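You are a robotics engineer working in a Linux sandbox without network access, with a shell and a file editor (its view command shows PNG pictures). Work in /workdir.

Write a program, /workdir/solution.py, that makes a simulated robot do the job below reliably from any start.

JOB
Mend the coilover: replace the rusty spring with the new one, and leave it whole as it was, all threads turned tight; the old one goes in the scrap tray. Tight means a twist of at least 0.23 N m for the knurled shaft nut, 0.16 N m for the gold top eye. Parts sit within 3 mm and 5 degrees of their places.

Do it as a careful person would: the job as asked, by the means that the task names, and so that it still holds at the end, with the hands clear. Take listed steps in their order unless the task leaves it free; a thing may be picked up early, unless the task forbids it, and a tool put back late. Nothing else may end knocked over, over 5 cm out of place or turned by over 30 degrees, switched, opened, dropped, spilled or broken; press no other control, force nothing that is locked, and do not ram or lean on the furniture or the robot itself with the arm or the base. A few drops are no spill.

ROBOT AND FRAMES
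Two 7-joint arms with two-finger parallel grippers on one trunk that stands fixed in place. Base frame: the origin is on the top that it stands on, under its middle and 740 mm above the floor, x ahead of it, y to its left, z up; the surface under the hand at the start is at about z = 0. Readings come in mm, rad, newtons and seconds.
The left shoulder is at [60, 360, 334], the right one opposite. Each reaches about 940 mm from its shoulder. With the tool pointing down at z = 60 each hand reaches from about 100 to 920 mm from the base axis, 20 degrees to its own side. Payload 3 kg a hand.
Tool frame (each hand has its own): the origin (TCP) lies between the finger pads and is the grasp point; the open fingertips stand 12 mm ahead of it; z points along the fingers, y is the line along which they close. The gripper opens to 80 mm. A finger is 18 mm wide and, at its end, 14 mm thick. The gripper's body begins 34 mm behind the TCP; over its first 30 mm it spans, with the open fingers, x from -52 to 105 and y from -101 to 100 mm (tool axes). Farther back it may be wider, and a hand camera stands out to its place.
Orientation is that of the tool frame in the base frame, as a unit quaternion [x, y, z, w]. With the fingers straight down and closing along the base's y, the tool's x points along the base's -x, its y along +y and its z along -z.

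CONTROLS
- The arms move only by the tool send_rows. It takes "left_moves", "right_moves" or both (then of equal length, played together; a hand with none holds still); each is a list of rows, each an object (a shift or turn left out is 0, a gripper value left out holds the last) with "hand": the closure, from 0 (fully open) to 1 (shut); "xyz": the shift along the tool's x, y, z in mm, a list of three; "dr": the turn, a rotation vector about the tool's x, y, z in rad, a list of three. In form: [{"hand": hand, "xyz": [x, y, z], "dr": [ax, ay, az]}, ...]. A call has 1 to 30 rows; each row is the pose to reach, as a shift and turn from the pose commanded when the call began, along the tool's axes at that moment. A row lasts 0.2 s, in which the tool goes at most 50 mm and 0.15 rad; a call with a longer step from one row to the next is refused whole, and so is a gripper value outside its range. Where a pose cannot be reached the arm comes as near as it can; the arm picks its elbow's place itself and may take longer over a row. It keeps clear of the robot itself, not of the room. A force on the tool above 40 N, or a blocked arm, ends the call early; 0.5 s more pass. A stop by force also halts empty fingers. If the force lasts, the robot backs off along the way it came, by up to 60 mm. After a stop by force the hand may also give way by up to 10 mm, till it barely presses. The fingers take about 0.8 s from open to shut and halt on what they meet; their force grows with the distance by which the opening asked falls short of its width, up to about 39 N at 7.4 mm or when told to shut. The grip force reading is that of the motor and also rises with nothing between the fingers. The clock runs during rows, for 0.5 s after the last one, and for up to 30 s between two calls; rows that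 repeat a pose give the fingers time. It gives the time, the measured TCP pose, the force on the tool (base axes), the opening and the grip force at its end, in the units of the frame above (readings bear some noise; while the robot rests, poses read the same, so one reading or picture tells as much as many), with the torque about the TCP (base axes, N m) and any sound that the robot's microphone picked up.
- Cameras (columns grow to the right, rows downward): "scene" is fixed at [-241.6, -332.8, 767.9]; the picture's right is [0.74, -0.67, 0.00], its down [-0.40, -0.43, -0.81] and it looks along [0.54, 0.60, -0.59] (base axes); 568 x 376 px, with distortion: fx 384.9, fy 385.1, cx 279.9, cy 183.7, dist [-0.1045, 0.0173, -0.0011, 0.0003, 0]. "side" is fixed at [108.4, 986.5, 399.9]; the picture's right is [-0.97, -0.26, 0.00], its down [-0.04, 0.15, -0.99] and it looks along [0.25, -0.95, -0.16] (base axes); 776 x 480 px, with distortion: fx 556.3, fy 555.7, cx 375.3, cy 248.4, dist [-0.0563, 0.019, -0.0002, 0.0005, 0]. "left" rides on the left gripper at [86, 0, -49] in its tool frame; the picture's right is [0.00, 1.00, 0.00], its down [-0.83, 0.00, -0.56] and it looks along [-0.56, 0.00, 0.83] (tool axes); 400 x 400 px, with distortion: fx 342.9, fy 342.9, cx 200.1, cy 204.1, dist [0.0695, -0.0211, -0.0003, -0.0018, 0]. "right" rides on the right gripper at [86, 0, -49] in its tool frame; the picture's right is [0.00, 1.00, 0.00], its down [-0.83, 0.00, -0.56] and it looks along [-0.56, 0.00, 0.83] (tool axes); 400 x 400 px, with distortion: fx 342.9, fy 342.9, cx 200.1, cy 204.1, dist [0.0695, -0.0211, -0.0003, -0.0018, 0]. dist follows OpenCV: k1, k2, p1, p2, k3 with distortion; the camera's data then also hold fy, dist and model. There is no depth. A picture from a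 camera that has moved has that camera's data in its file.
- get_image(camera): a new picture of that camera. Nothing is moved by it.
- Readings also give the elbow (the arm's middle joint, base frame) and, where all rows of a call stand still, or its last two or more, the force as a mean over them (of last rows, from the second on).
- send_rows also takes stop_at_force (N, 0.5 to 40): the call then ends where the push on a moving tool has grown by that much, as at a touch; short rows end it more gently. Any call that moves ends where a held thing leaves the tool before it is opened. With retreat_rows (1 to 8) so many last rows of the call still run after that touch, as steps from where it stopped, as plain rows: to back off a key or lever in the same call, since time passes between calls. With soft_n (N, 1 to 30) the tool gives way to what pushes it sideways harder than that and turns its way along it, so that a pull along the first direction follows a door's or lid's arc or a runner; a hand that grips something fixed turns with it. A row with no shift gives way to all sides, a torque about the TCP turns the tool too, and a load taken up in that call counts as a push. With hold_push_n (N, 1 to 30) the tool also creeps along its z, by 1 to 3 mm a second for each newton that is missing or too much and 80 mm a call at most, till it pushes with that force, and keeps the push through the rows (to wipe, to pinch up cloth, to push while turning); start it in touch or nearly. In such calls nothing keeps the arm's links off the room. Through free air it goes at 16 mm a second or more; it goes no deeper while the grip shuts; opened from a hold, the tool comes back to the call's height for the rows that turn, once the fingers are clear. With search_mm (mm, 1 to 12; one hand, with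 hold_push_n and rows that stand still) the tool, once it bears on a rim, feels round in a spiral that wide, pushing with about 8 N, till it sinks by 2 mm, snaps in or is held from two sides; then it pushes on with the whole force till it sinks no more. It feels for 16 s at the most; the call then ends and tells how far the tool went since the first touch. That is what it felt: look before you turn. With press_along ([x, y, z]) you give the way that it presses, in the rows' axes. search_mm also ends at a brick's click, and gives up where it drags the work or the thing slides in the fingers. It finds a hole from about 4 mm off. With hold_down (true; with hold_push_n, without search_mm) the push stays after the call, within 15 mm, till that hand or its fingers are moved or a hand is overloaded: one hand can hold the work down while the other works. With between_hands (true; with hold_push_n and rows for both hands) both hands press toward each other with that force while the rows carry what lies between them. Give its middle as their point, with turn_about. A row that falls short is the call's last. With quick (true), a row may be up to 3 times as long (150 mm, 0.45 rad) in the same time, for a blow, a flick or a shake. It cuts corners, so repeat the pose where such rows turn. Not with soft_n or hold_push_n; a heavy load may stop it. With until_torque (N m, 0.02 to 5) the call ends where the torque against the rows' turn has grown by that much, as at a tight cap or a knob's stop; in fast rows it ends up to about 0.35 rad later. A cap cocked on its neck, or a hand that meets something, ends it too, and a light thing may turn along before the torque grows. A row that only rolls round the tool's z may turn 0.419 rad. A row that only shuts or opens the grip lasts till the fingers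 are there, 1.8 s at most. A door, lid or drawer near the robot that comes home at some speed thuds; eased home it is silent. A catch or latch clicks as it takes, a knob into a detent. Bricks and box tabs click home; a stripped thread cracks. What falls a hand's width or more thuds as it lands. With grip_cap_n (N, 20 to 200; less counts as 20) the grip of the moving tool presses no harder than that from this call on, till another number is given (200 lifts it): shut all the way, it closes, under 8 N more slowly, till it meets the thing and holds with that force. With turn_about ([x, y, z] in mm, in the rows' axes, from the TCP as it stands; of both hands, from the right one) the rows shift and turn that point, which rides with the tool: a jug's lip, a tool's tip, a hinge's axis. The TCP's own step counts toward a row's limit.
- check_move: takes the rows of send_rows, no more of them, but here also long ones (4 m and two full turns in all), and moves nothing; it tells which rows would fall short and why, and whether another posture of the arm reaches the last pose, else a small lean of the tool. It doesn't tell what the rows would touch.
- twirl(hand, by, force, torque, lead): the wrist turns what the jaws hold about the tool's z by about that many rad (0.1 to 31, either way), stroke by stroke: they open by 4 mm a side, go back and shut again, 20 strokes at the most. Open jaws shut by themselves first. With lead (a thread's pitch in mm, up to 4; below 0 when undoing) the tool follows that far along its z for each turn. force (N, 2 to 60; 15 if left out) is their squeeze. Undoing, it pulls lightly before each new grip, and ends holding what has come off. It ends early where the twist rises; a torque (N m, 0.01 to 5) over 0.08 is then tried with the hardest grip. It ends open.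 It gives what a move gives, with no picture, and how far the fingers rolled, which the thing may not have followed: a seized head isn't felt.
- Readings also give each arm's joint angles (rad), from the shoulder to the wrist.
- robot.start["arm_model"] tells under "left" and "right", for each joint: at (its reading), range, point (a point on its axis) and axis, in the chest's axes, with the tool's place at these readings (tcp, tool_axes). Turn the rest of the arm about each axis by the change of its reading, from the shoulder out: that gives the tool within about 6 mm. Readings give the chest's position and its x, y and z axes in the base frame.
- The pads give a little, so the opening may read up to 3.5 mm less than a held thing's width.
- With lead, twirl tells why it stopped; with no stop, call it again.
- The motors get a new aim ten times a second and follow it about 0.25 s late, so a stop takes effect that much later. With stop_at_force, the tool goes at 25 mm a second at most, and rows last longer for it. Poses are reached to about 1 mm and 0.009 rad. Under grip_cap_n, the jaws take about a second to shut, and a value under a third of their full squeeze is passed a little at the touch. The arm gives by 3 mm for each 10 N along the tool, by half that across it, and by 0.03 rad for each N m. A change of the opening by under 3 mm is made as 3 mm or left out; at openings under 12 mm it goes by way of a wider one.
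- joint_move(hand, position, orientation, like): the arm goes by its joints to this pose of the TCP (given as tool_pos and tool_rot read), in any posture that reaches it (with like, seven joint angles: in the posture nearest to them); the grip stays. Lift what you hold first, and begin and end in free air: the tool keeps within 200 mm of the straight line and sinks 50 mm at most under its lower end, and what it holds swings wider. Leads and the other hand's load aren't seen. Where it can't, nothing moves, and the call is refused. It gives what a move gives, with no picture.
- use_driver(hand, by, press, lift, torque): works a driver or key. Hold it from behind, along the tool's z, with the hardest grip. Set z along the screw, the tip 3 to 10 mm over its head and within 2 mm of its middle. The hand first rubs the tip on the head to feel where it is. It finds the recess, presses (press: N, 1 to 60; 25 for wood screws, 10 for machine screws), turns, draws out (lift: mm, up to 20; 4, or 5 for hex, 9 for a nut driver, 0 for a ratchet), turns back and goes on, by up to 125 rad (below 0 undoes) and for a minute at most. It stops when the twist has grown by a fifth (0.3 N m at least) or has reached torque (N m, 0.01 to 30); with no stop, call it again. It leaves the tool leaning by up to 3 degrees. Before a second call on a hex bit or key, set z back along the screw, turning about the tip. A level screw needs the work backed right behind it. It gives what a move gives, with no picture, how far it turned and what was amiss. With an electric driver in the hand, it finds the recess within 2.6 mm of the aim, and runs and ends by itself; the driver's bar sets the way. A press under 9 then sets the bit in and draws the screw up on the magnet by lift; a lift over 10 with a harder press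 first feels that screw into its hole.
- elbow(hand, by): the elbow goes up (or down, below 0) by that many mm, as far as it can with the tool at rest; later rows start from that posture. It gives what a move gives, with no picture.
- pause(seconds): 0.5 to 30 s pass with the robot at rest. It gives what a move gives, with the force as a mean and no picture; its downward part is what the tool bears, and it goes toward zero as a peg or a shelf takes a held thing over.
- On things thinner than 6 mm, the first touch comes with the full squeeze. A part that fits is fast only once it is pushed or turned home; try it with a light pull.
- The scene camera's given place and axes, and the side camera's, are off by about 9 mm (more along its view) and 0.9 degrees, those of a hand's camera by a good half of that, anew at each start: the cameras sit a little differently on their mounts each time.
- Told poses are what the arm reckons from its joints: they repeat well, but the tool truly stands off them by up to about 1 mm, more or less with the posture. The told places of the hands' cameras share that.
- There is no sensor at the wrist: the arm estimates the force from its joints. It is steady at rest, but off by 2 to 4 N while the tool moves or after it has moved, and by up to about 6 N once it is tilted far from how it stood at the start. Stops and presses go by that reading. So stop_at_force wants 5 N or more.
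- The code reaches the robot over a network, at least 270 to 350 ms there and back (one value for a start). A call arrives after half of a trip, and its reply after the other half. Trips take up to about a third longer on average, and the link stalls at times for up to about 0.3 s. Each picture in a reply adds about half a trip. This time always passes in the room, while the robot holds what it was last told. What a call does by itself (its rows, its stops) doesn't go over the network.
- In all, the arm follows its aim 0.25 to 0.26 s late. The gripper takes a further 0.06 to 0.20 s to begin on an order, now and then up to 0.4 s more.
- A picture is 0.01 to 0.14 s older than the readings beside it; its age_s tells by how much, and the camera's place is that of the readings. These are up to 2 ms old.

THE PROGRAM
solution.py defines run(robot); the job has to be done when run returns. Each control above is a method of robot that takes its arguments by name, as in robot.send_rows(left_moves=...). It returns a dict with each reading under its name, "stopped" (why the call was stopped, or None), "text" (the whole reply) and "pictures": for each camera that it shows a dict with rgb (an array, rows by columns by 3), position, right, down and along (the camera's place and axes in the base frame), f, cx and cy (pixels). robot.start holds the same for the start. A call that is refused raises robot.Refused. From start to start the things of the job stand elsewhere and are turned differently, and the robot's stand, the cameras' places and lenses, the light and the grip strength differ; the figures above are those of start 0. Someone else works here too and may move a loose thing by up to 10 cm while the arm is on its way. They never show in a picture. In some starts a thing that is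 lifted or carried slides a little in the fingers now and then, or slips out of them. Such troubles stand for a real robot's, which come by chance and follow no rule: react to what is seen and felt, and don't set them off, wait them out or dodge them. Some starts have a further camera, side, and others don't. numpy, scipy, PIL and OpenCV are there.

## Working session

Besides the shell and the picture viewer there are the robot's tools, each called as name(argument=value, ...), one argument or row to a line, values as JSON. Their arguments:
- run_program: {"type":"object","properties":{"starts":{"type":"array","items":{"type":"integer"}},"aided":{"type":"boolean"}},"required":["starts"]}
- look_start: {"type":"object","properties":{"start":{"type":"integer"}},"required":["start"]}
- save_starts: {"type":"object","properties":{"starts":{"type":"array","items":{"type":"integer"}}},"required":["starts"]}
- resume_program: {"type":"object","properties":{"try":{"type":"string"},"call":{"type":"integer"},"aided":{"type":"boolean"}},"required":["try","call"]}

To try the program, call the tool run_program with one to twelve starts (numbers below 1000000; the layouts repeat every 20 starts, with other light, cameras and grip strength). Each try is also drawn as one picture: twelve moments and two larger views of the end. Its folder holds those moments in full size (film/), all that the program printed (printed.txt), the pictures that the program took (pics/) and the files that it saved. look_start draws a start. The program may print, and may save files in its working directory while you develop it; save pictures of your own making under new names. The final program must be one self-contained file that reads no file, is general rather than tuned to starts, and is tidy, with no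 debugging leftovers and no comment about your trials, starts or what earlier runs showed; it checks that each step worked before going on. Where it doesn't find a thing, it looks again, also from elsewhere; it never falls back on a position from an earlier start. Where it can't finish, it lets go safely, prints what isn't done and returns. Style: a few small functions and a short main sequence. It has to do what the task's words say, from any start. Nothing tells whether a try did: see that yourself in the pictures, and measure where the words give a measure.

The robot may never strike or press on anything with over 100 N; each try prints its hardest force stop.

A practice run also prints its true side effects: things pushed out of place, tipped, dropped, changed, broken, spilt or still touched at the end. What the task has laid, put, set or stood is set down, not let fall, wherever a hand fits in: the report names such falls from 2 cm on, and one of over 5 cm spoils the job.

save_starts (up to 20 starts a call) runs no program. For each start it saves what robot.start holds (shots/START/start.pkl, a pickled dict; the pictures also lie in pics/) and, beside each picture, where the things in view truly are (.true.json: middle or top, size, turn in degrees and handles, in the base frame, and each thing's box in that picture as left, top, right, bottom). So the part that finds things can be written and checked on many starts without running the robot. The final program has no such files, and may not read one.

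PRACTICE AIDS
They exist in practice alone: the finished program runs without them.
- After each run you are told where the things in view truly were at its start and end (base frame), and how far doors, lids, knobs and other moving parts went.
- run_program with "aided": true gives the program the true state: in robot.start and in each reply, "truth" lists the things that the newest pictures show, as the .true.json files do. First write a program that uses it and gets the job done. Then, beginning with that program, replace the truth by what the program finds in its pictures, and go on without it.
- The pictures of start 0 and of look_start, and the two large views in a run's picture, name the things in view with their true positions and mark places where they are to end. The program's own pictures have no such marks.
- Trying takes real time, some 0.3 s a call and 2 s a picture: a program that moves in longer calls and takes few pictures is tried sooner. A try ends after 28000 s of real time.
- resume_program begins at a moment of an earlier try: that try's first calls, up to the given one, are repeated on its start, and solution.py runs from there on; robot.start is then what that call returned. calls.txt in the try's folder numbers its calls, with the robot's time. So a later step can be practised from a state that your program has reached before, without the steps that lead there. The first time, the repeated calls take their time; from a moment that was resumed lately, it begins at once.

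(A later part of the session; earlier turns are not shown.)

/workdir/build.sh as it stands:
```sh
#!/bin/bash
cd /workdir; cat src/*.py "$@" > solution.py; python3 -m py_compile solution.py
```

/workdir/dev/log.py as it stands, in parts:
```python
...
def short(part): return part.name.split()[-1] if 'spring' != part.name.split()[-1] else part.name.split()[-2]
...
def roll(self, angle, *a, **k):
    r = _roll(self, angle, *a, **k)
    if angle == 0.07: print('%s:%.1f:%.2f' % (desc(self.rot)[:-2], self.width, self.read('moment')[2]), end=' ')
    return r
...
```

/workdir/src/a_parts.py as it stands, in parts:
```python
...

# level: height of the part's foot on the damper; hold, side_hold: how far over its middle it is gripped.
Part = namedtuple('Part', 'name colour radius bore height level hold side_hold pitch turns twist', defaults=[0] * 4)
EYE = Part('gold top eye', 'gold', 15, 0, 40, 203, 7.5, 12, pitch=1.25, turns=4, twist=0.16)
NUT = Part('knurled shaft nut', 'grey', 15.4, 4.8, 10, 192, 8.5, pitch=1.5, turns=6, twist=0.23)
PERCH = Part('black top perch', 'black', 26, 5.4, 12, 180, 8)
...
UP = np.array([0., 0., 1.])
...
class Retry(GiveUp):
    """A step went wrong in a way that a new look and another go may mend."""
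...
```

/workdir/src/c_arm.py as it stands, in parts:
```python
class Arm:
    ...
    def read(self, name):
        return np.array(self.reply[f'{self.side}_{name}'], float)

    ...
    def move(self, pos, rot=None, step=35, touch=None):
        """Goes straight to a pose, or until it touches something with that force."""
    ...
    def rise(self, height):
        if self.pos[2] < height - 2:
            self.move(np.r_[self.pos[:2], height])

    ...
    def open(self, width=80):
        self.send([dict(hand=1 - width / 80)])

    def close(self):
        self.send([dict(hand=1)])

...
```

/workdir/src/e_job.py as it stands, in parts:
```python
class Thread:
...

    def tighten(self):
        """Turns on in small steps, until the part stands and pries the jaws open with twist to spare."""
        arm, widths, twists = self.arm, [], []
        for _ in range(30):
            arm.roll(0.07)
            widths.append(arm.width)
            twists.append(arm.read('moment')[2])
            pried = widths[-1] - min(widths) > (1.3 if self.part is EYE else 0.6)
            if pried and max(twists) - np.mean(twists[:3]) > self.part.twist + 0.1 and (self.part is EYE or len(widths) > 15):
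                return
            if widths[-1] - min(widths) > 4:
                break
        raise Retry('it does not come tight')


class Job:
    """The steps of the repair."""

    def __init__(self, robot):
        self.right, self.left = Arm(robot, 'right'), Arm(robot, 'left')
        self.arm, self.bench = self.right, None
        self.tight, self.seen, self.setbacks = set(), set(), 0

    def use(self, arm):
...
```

```bash
cd /workdir
python3 - <<'E'
p='src/e_job.py'; s=open(p).read()
old=s[s.index("    def tighten(self):"):s.index("class Job:")]
new='''    def tighten(self):
        """Turns on in small steps, until the part stands and pries the jaws open with twist to spare."""
        arm, widths, twists = self.arm, [], []
        for _ in range(36):
            arm.roll(0.07)
            widths.append(arm.width)
            twists.append(arm.read('moment')[2])
            pried = widths[-1] - min(widths)
            if pried > self.part.pry and max(twists) - np.mean(twists[:3]) > self.part.twist + 0.1:
                return
            if pried > 4:
                break
        raise Retry('it does not come tight')


'''
s=s.replace(old,new); open(p,'w').write(s)
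p='src/a_parts.py'; s=open(p).read()
s=s.replace("pitch turns twist', defaults=[0] * 4)","pitch turns twist pry', defaults=[0] * 5)").replace("twist=0.16)","twist=0.16, pry=1.3)").replace("twist=0.23)","twist=0.23, pry=0.85)")
s=s.replace("how far over its middle it is gripped.\n","how far over its middle it is gripped;\n# pry: how far it forces the turning jaws apart once it is tight.\n")
open(p,'w').write(s)
E
grep -h "tighten" runs/027_start20[03]/log.txt runs/034*/log.txt | python3 -c "
import sys,re
for l in sys.stdin:
    v=[tuple(map(float,x.split(':'))) for x in re.findall(r'\d+:\d+\.\d:-?\d\.\d+',l)]
    w=[x[1] for x in v]; m=[x[2] for x in v]; b=sum(m[:3])/3
    print(len(v),'w',min(w),max(w),'rise %.2f'%(max(m)-b), 'base %.2f'%b, ' '.join('%.1f/%.2f'%x[1:] for x in v) if w[0]<20 else '')
"
cat > dev/drop.py <<'E'

_rng = []; DROPS = []
_put0 = Job.put
def put_drop(self, part, end, pos, rot):
    arm = self.arm
    if not _rng: _rng.append(np.random.default_rng(int(abs(self.right.camera_error[0]) * 1e6)))
    r = _rng[0]
    if r.random() < P_DROP.get(short(part), P_DROP['*']) and DROPS.count(part) < 2:
        DROPS.append(part)
        if r.random() < 0.4: arm.move(arm.pos + r.uniform(15, 90) * UP)
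        else:
            arm.rise(295); k = r.uniform(0.1, 0.9); arm.move(np.r_[(1 - k) * arm.pos[:2] + k * pos[:2], arm.pos[2]])
        if part.height < 20 and r.random() < 0.6 and arm.pos[2] > 250: arm.move(arm.pos + 30 * UP, arm.rot @ Rotation.from_rotvec([0, r.choice([-1, 1]) * 0.5, 0]).as_matrix())
        print('      INJECT', short(part), arm.pos); arm.robot.send_rows(**{arm.side + '_moves': [dict(hand=max(0, 1 - (arm.width + 14) / 80))]}); arm.close()
        raise Retry('it slipped out of the fingers')
    return _put0(self, part, end, pos, rot)
Job.put = put_drop
P_DROP = {'*': 0.3}
E
./build.sh dev/log.py dev/drop.py
```

```text
19 w 28.9 30.2 rise 0.55 base 0.18 
9 w 13.8 15.9 rise 0.55 base 0.32 13.8/0.29 13.8/0.30 13.8/0.37 13.8/0.46 13.8/0.42 13.8/0.56 14.0/0.52 14.9/0.74 15.9/0.87
20 w 29.1 30.2 rise 0.58 base 0.01 
9 w 13.7 15.7 rise 0.70 base 0.05 13.7/0.06 13.7/0.02 13.7/0.08 13.7/0.07 13.7/0.15 13.7/0.31 14.0/0.44 14.8/0.59 15.7/0.75
19 w 29.0 30.2 rise 0.41 base 0.27 
9 w 13.8 15.2 rise 0.67 base 0.16 13.8/0.10 13.8/0.16 13.8/0.22 13.8/0.18 13.8/0.30 13.8/0.30 13.9/0.54 14.6/0.54 15.2/0.83
19 w 29.1 30.1 rise 0.59 base 0.17 
9 w 13.6 15.2 rise 0.57 base 0.29 13.6/0.22 13.6/0.31 13.6/0.35 13.6/0.29 13.6/0.20 13.6/0.38 13.9/0.52 14.3/0.62 15.2/0.86
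17 w 29.0 30.1 rise 0.52 base 0.26 
9 w 13.7 15.1 rise 0.66 base 0.22 13.7/0.18 13.7/0.23 13.7/0.24 13.7/0.24 13.7/0.30 13.7/0.32 13.9/0.65 14.4/0.68 15.1/0.88
16 w 28.9 30.1 rise 0.49 base 0.14 
10 w 13.8 15.5 rise 0.73 base 0.25 13.8/0.20 13.8/0.22 13.8/0.33 13.8/0.02 13.8/0.17 13.8/0.02 13.8/0.35 14.1/0.60 14.6/0.66 15.5/0.98
18 w 28.9 30.0 rise 0.63 base 0.07 
9 w 13.7 15.2 rise 0.82 base 0.10 13.7/0.08 13.7/0.14 13.7/0.07 13.7/0.32 13.7/0.19 13.7/0.22 14.1/0.40 14.4/0.55 15.2/0.92
17 w 28.9 29.7 rise 0.65 base -0.03 
9 w 13.8 15.4 rise 0.58 base 0.12 13.8/0.17 13.8/0.05 13.8/0.15 13.8/0.08 13.8/0.07 13.8/0.05 14.0/0.34 14.6/0.38 15.4/0.70
```

```bash
cd /workdir && sed -i 's/pry=0.85/pry=0.8/' src/a_parts.py && sed -i 's/max(twists) - np.mean(twists\[:3\]) > self.part.twist + 0.1/np.ptp(twists) > self.part.twist + 0.15/' src/e_job.py && ./build.sh dev/log.py dev/drop.py
```

```text
(no output)
```

run_program(
  starts=[202,206,208,211,213,214],
  aided=true,
)

```text
start 202: the program ran to its end; ended at 1822 s after 926 calls; force stops 0; side effects: none; picture: runs/036_start202/film.png
truly, at the start (base frame, mm): new spring middle [406.0, 276.0, 13.0], turned 46.0 degrees; red spring coupler middle [368.0, -30.0, 80.0], turned -90.0 degrees; yellow main spring middle [368.0, -30.0, 124.0], turned -90.0 degrees; white spring seat middle [368.0, -30.0, 166.0], turned -90.0 degrees; bronze thrust washer middle [368.0, -30.0, 176.0], turned -90.0 degrees; black top perch middle [368.0, -30.0, 186.0], turned -90.0 degrees; knurled shaft nut middle [368.0, -30.0, 197.0], turned -90.0 degrees; gold top eye middle [368.0, -30.0, 223.0], turned -90.0 degrees; rusty spring middle [368.0, -30.0, 63.0], turned -90.0 degrees; scrap top [388.0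, -234.0, 4.0], turned -95.0 degrees; leaflet middle [624.0, 108.0, 133.0], turned -85.0 degrees; scrap tray middle [388.0, -234.0, 14.0], turned -95.0 degrees
truly, at the end (base frame, mm): 
cpu 116 slips 0 BAD 22 FAIL 0 Not done: the white spring seat did not get to the damper.

start 206: the program ran to its end; ended at 1001 s after 536 calls; force stops 1, the hardest at 58 N; side effects: co nut on the floor; picture: runs/036_start206/film.png
truly, at the start (base frame, mm): new spring middle [293.0, 332.0, 13.0], turned -109.0 degrees; red spring coupler middle [318.0, 170.0, 80.0], turned -90.0 degrees; yellow main spring middle [318.0, 170.0, 124.0], turned -90.0 degrees; white spring seat middle [318.0, 170.0, 166.0], turned -90.0 degrees; bronze thrust washer middle [318.0, 170.0, 176.0], turned -90.0 degrees; black top perch middle [318.0, 170.0, 186.0], turned -90.0 degrees; knurled shaft nut middle [318.0, 170.0, 197.0], turned -90.0 degrees; gold top eye middle [318.0, 170.0, 223.0], turned -90.0 degrees; rusty spring middle [318.0, 170.0, 63.0], turned -90.0 degrees; scrap top [271.0, -97.0, 4.0], turned -82.0 degrees; leaflet middle [570.0, 284.0, 133.0], turned -95.0 degrees
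truly, at the end (base frame, mm): 
cpu 70 slips 0 BAD 27 FAIL 2 Not done: the knurled shaft nut did not get to the table.

start 208: the program ran to its end; ended at 4029 s after 2184 calls; force stops 1, the hardest at 48 N; side effects: co rusty was dropped, not set down; co perch was dropped, not set down; co spring was dropped, not set down; picture: runs/036_start208/film.png
truly, at the start (base frame, mm): new spring middle [283.0, 224.0, 13.0], turned 17.0 degrees; red spring coupler middle [318.0, 120.0, 80.0], turned -90.0 degrees; yellow main spring middle [318.0, 120.0, 124.0], turned -90.0 degrees; white spring seat middle [318.0, 120.0, 166.0], turned -90.0 degrees; bronze thrust washer middle [318.0, 120.0, 176.0], turned -90.0 degrees; black top perch middle [318.0, 120.0, 186.0], turned -90.0 degrees; knurled shaft nut middle [318.0, 120.0, 197.0], turned -90.0 degrees; gold top eye middle [318.0, 120.0, 223.0], turned -90.0 degrees; rusty spring middle [318.0, 120.0, 63.0], turned -90.0 degrees; scrap top [514.0, -128.0, 4.0], turned -92.0 degrees; leaflet middle [507.0, 319.0, 133.0], turned -98.0 degrees
truly, at the end (base frame, mm): new spring middle [318.0, 120.0, 63.0], turned 31.0 degrees; red spring coupler middle [318.0, 120.0, 80.0], turned -81.0 degrees; yellow main spring middle [317.0, 120.0, 124.0], turned -146.0 degrees; white spring seat middle [318.0, 120.0, 170.0], turned -90.0 degrees; bronze thrust washer middle [318.0, 120.0, 180.0], turned -46.0 degrees; black top perch middle [318.0, 120.0, 190.0], turned 92.0 degrees; knurled shaft nut middle [318.0, 120.0, 201.0], turned -124.0 degrees; gold top eye middle [102.0, 234.0, 14.0], turned 172.0 degrees; rusty spring middle [538.0, -171.0, 28.0], turned 27.0 degrees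; scrap top [514.0, -129.0, 4.0], turned -92.0 degrees; leaflet middle [507.0, 319.0, 133.0], turned -98.0 degrees
cpu 123 slips 0 BAD 24 FAIL 2 Not done: there is no way to take the gold top eye from where it lies.

start 211: the program ran to its end; ended at 2164 s after 1096 calls; force stops 0; side effects: none; picture: runs/036_start211/film.png
truly, at the start (base frame, mm): new spring middle [282.0, 338.0, 13.0], turned -160.0 degrees; red spring coupler middle [368.0, 120.0, 80.0], turned -90.0 degrees; yellow main spring middle [368.0, 120.0, 124.0], turned -90.0 degrees; white spring seat middle [368.0, 120.0, 166.0], turned -90.0 degrees; bronze thrust washer middle [368.0, 120.0, 176.0], turned -90.0 degrees; black top perch middle [368.0, 120.0, 186.0], turned -90.0 degrees; knurled shaft nut middle [368.0, 120.0, 197.0], turned -90.0 degrees; gold top eye middle [368.0, 120.0, 223.0], turned -90.0 degrees; rusty spring middle [368.0, 120.0, 63.0], turned -90.0 degrees; scrap top [363.0, -121.0, 4.0], turned -114.0 degrees; leaflet middle [554.0, 213.0, 133.0], turned -81.0 degrees
truly, at the end (base frame, mm): new spring middle [368.0, 120.0, 63.0], turned -162.0 degrees; red spring coupler middle [368.0, 120.0, 80.0], turned -143.0 degrees; yellow main spring middle [368.0, 120.0, 124.0], turned -90.0 degrees; white spring seat middle [368.0, 120.0, 166.0], turned -82.0 degrees; bronze thrust washer middle [368.0, 120.0, 176.0], turned -92.0 degrees; black top perch middle [368.0, 120.0, 186.0], turned -33.0 degrees; knurled shaft nut middle [219.0, 57.0, 5.0], turned -54.0 degrees; gold top eye middle [280.0, 221.0, 20.0], turned -90.0 degrees; rusty spring middle [367.0, -115.0, 17.0], turned -60.0 degrees; scrap top [363.0, -121.0,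 4.0], turned -114.0 degrees; scrap tray middle [363.0, -121.0, 14.0], turned -114.0 degrees; leaflet middle [554.0, 213.0, 133.0], turned -81.0 degrees
cpu 87 slips 1 BAD 49 FAIL 1 Not done: the knurled shaft nut did not get to the damper.

start 213: the program ran to its end; ended at 390 s after 234 calls; force stops 0; side effects: none; picture: runs/036_start213/film.png
truly, at the start (base frame, mm): new spring middle [343.0, 136.0, 13.0], turned -154.0 degrees; red spring coupler middle [368.0, 20.0, 80.0], turned -90.0 degrees; yellow main spring middle [368.0, 20.0, 124.0], turned -90.0 degrees; white spring seat middle [368.0, 20.0, 166.0], turned -90.0 degrees; bronze thrust washer middle [368.0, 20.0, 176.0], turned -90.0 degrees; black top perch middle [368.0, 20.0, 186.0], turned -90.0 degrees; knurled shaft nut middle [368.0, 20.0, 197.0], turned -90.0 degrees; gold top eye middle [368.0, 20.0, 223.0], turned -90.0 degrees; rusty spring middle [368.0, 20.0, 63.0], turned -90.0 degrees; scrap top [393.0, -186.0, 4.0], turned -90.0 degrees; leaflet middle [581.0, 182.0, 133.0], turned -88.0 degrees; scrap tray middle [393.0, -186.0, 14.0], turned -90.0 degrees
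truly, at the end (base frame, mm): new spring middle [343.0, 136.0, 13.0], turned -154.0 degrees; red spring coupler middle [368.0, 20.0, 80.0], turned -90.0 degrees; yellow main spring middle [368.0, 20.0, 124.0], turned -90.0 degrees; white spring seat middle [368.0, 20.0, 166.0], turned -90.0 degrees; bronze thrust washer middle [368.0, 20.0, 176.0], turned -90.0 degrees; black top perch middle [368.0, 20.0, 186.0], turned -90.0 degrees; knurled shaft nut middle [452.0, -78.0, 5.0], turned -11.0 degrees; gold top eye middle [260.0, 140.0, 20.0], turned -60.0 degrees; rusty spring middle [368.0, 20.0, 63.0], turned -90.0 degrees; scrap top [393.0, -187.0, 4.0], turned -90.0 degrees; scrap tray middle [393.0, -187.0, 14.0], turned -90.0 degrees; leaflet middle [581.0, 182.0, 133.0], turned -88.0 degrees
cpu 14 slips 0 BAD 2 FAIL 0 Not done: there is no way to take the knurled shaft nut from where it lies.

start 214: the program ran to its end; ended at 1086 s after 565 calls; force stops 0; side effects: none; picture: runs/036_start214/film.png
truly, at the start (base frame, mm): new spring middle [195.0, 153.0, 13.0], turned 146.0 degrees; red spring coupler middle [268.0, 20.0, 80.0], turned -90.0 degrees; yellow main spring middle [268.0, 20.0, 124.0], turned -90.0 degrees; white spring seat middle [268.0, 20.0, 166.0], turned -90.0 degrees; bronze thrust washer middle [268.0, 20.0, 176.0], turned -90.0 degrees; black top perch middle [268.0, 20.0, 186.0], turned -90.0 degrees; knurled shaft nut middle [268.0, 20.0, 197.0], turned -90.0 degrees; gold top eye middle [268.0, 20.0, 223.0], turned -90.0 degrees; rusty spring middle [268.0, 20.0, 63.0], turned -90.0 degrees; scrap top [443.0, -282.0, 4.0], turned -106.0 degrees; leaflet middle [492.0, 84.0, 133.0], turned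 -78.0 degrees
truly, at the end (base frame, mm): 
cpu 76 slips 1 BAD 7 FAIL 0 Not done: there is no way to take the bronze thrust washer from where it lies.
```

```bash
cd /workdir
cat > dev/show.sh <<'E'
#!/bin/bash
# show.sh RUN FIRST_PATTERN_COUNT LINES : condensed log from the n-th INJECT
awk -v n=$2 '/INJECT|left the tool/{c++} c>=n' /workdir/runs/$1/log.txt | grep -v "^[a-z ]*: \|^   pick  \|^   put  \|sank and" | sed 's/ F\[[^]]*\]//; s/\.0,/,/g; s/\.0\]/]/g; s/  */ /g' | cut -c1-${4:-135} | head -$3
E
chmod +x dev/show.sh; for s in 213 214 206; do echo == $s; grep -c INJECT runs/036_start$s/log.txt; done; dev/show.sh 036_start213 1 8; echo; dev/show.sh 036_start214 1 100 | grep -B1 -A3 "INJECT\|BAD\|RAISED\|left the" | head -50;
```

```text
== 213
1
== 214
2
== 206
1
 INJECT nut [279.8 -13.1 324.2]
look nut t369 r330/34 0.35 [332.1 -24.9 13. ] tilt 0 err [-119.9 53.1 8. ] tt 0 BAD
look nut t385 l30/20 0.33 [346.5 -28.8 13. ] tilt 0 err [-105.5 49.2 8. ] tt 0 BAD
 plan nut table RAISED there is no way to take the knurled shaft nut from where it lies
Not done: there is no way to take the knurled shaft nut from where it lies.

 INJECT eye [256.6 19.3 294.2]
look eye t204 r270/0 0.51 [255. -15.4 21.4] tilt 81 err [102. -82.4 12.4] tt 99 dh -53 BAD
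look eye t223 r255/35 0.68 [154.1 67.2 9.8] tilt 99 err [1.1 0.2 0.8] tt 99 dh 0 
 plan eye table r146/0 > [160 60 0] 15/0
 pick RAISED something is in the way of the fingers t240 r146/0 [147.1 58. 35.1] w51.6 [([153, 67, 9], 145, 99)]
look eye t255 r255/35 0.57 [154. 67.2 9.8] tilt 99 err [1. 0.2 0.8] tt 99 dh -1 
 plan eye table r203/0 > [160 60 0] 180/0
look eye t290 r150/0 0.55 [157.6 57.1 9.8] tilt 99 err [-0.4 1.1 0.8] tt 99 dh -2 
 plan eye table r305/0 > [ 320 -160 0] 60/0
 pick RAISED something is in the way of the fingers t308 r305/0 [146.7 50.4 35.3] w52.5 [([157, 56, 9], 127, 99)]
look eye t321 r255/35 0.58 [158.8 56.4 9.8] tilt 99 err [0.8 0.4 0.8] tt 99 dh 0 
 plan eye table r307/0 > [ 320 -160 0] 60/0
 pick RAISED something is in the way of the fingers t336 r307/0 [149.5 49.2 35.2] w52.0 [([158, 56, 9], 127, 98)]
look eye t349 r255/35 0.58 [158.9 56.6 9.8] tilt 98 err [ 0.9 -0.4 0.8] tt 99 dh 0 
 plan eye table r306/0 > [ 320 -160 0] 60/0
 pick RAISED something is in the way of the fingers t364 r306/0 [148.5 49.7 35.2] w52.0 [([158, 56, 9], 127, 99)]
look eye t377 r255/35 0.58 [159.2 56.7 9.8] tilt 98 err [ 1.2 -0.3 0.8] tt 99 dh 0 
 plan eye table r306/0 > [ 320 -160 0] 60/0
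 pick RAISED something is in the way of the fingers t392 r306/0 [149.6 47.7 35.3] w52.0 [([158, 57, 9], 127, 99)]
look eye t404 r255/35 0.58 [159.3 56.8 9.8] tilt 98 err [ 1.3 -0.2 0.8] tt 99 dh 0 
 plan eye table r307/0 > [ 320 -160 0] 60/0
 pick RAISED something is in the way of the fingers t420 r307/0 [148.5 50.7 35.2] w52.1 [([158, 56, 9], 127, 99)]
look eye t432 r255/35 0.59 [160.7 56. 9.8] tilt 98 err [ 0.7 -0. 0.8] tt 99 dh 0 
 plan eye table r305/0 > [ 320 -160 0] 60/0
 pick RAISED something is in the way of the fingers t447 r304/0 [150.8 48.4 35.2] w52.0 [([160, 56, 9], 125, 99)]
look eye t460 r255/35 0.58 [161.2 56.3 9.8] tilt 98 err [1.2 0.3 0.8] tt 99 dh 0 
 plan eye table r305/0 > [ 320 -160 0] 60/0
 pick RAISED something is in the way of the fingers t475 r305/0 [152.1 49.3 35.1] w52.0 [([160, 56, 9], 125, 99)]
look eye t488 r255/35 0.58 [161.6 56.5 9.8] tilt 98 err [ 0.6 -0.5 0.8] tt 99 dh 0 
 plan eye table r304/0 > [ 320 -160 0] 60/0
 pick RAISED something is in the way of the fingers t503 r304/0 [151.3 49.5 35.1] w52.0 [([160, 57, 9], 125, 99)]
look eye t516 r255/35 0.58 [161.6 56.7 9.8] tilt 98 err [ 0.6 -0.3 0.8] tt 99 dh 0 
 plan eye table r305/0 > [ 320 -160 0] 60/0
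 pick RAISED something is in the way of the fingers t531 r305/0 [151.2 50.7 35.1] w52.0 [([161, 57, 9], 125, 99)]
look eye t544 r255/35 0.61 [169.1 58.3 9.8] tilt 98 err [1.1 0.3 0.8] tt 99 dh 1 
 plan eye table r295/0 > [ 320 -160 0] 60/0
 pick RAISED something is in the way of the fingers t559 r295/0 [158.6 52.7 35.4] w52.0 [([168, 58, 9], 114, 99)]
look eye t572 r255/35 0.61 [169.5 58.8 9.8] tilt 98 err [ 1.5 -0.2 0.8] tt 99 dh 0 
 plan eye table r294/0 > [ 320 -160 0] 60/0
 pick RAISED something is in the way of the fingers t587 r294/0 [158.8 55. 35. ] w52.1 [([168, 59, 9], 113, 99)]
look eye t600 r255/35 0.62 [169.7 58.4 9.8] tilt 98 err [ 1.7 -0.6 0.8] tt 99 dh 0 
 plan eye table r202/-15 > [220 300 0] 90/64
 pick RAISED something is in the way of the fingers t625 r202/-15 [158.1 52.1 19.5] w52.0 [([168, 59, 9], 113, 99)]
look eye t638 r255/35 0.62 [169.8 58.6 9.8] tilt 98 err [ 1.8 -0.4 0.8] tt 99 dh 0 
 plan eye table r203/-15 > [220 300 0] 90/64
 pick RAISED something is in the way of the fingers t656 r203/-15 [159.2 53.8 18.8] w52.0 [([168, 59, 9], 113, 99)]
look eye t669 r255/35 0.62 [169.9 58.6 9.8] tilt 98 err [ 1.9 -0.4 0.8] tt 99 dh 0 
 plan eye table r203/-15 > [220 300 0] 90/64
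look eye t712 r120/35 0.37 [221.5 297.7 20. ] tilt 0 err [ 1.5 -0.3 0. ] tt 0 dh 0 
--
```

```bash
cd /workdir; ls; ls src dev runs | head -150; wc -l src/*; cat build.sh
```

```text
__pycache__
build.sh
dev
m.png
m_scene.png
pics
runs
shots
solution.py
src
src_v1
start0
z0.png
dev:
aid0.py
aid1.py
base.py
cams.pkl
drop.py
e1.py
e10.py
e11.py
e12.py
e13.py
e14.py
e15.py
e16.py
e2.py
e20.py
e3.py
e4.py
e5.py
e6.py
e7.py
e8.py
e9.py
k1.py
k2.py
kin.py
log.py
mont.py
show.sh
t_bad.py
t_bundle.py
t_calib.py
t_chk.py
t_col.py
t_d1.py
t_d2.py
t_d3.py
t_d4.py
t_drop.py
t_fallen.py
t_loc.py
t_ortho.py
t_over.py
t_plan.py
t_rh.py
t_show.py
t_slide.py
t_survey.py
trace.py
tv.py
vis.py
x1.py
x2.py
x3.py

runs:
002_start0
003_start0
004_start0
005_start0
006_start0
007_start0
008_start0
009_start11
009_start12
009_start13
009_start17
009_start2
009_start4
009_start5
009_start8
010_start25
010_start32
010_start45
010_start5
010_start52
010_start65
011_start5
012_start0
013_start0
014_start0
015_start0
016_start0
017_start0
018_start0
019_start103
019_start110
019_start114
019_start116
020_start114
020_start116
020_start5
021_start103
021_start114
021_start116
021_start5
022_start103
023_start103
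024_start200
024_start201
024_start202
024_start203
024_start204
024_start205
024_start206
024_start207
024_start208
024_start209
024_start210
024_start211
025_start0
026_start0
027_start200
027_start201
027_start203
028_start201
029_start201
030_start201
031_start201
032_start201
033_start201
034_start204
034_start205
034_start207
034_start209
034_start210
034_start216
035_start205
036_start202
036_start206
036_start208
036_start211
036_start213
036_start214

src:
a_parts.py
b_view.py
c_arm.py
d_bench.py
e_job.py
  186 src/a_parts.py
  212 src/b_view.py
  166 src/c_arm.py
  184 src/d_bench.py
  284 src/e_job.py
 1032 total
#!/bin/bash
cd /workdir; cat src/*.py "$@" > solution.py; python3 -m py_compile solution.py
```

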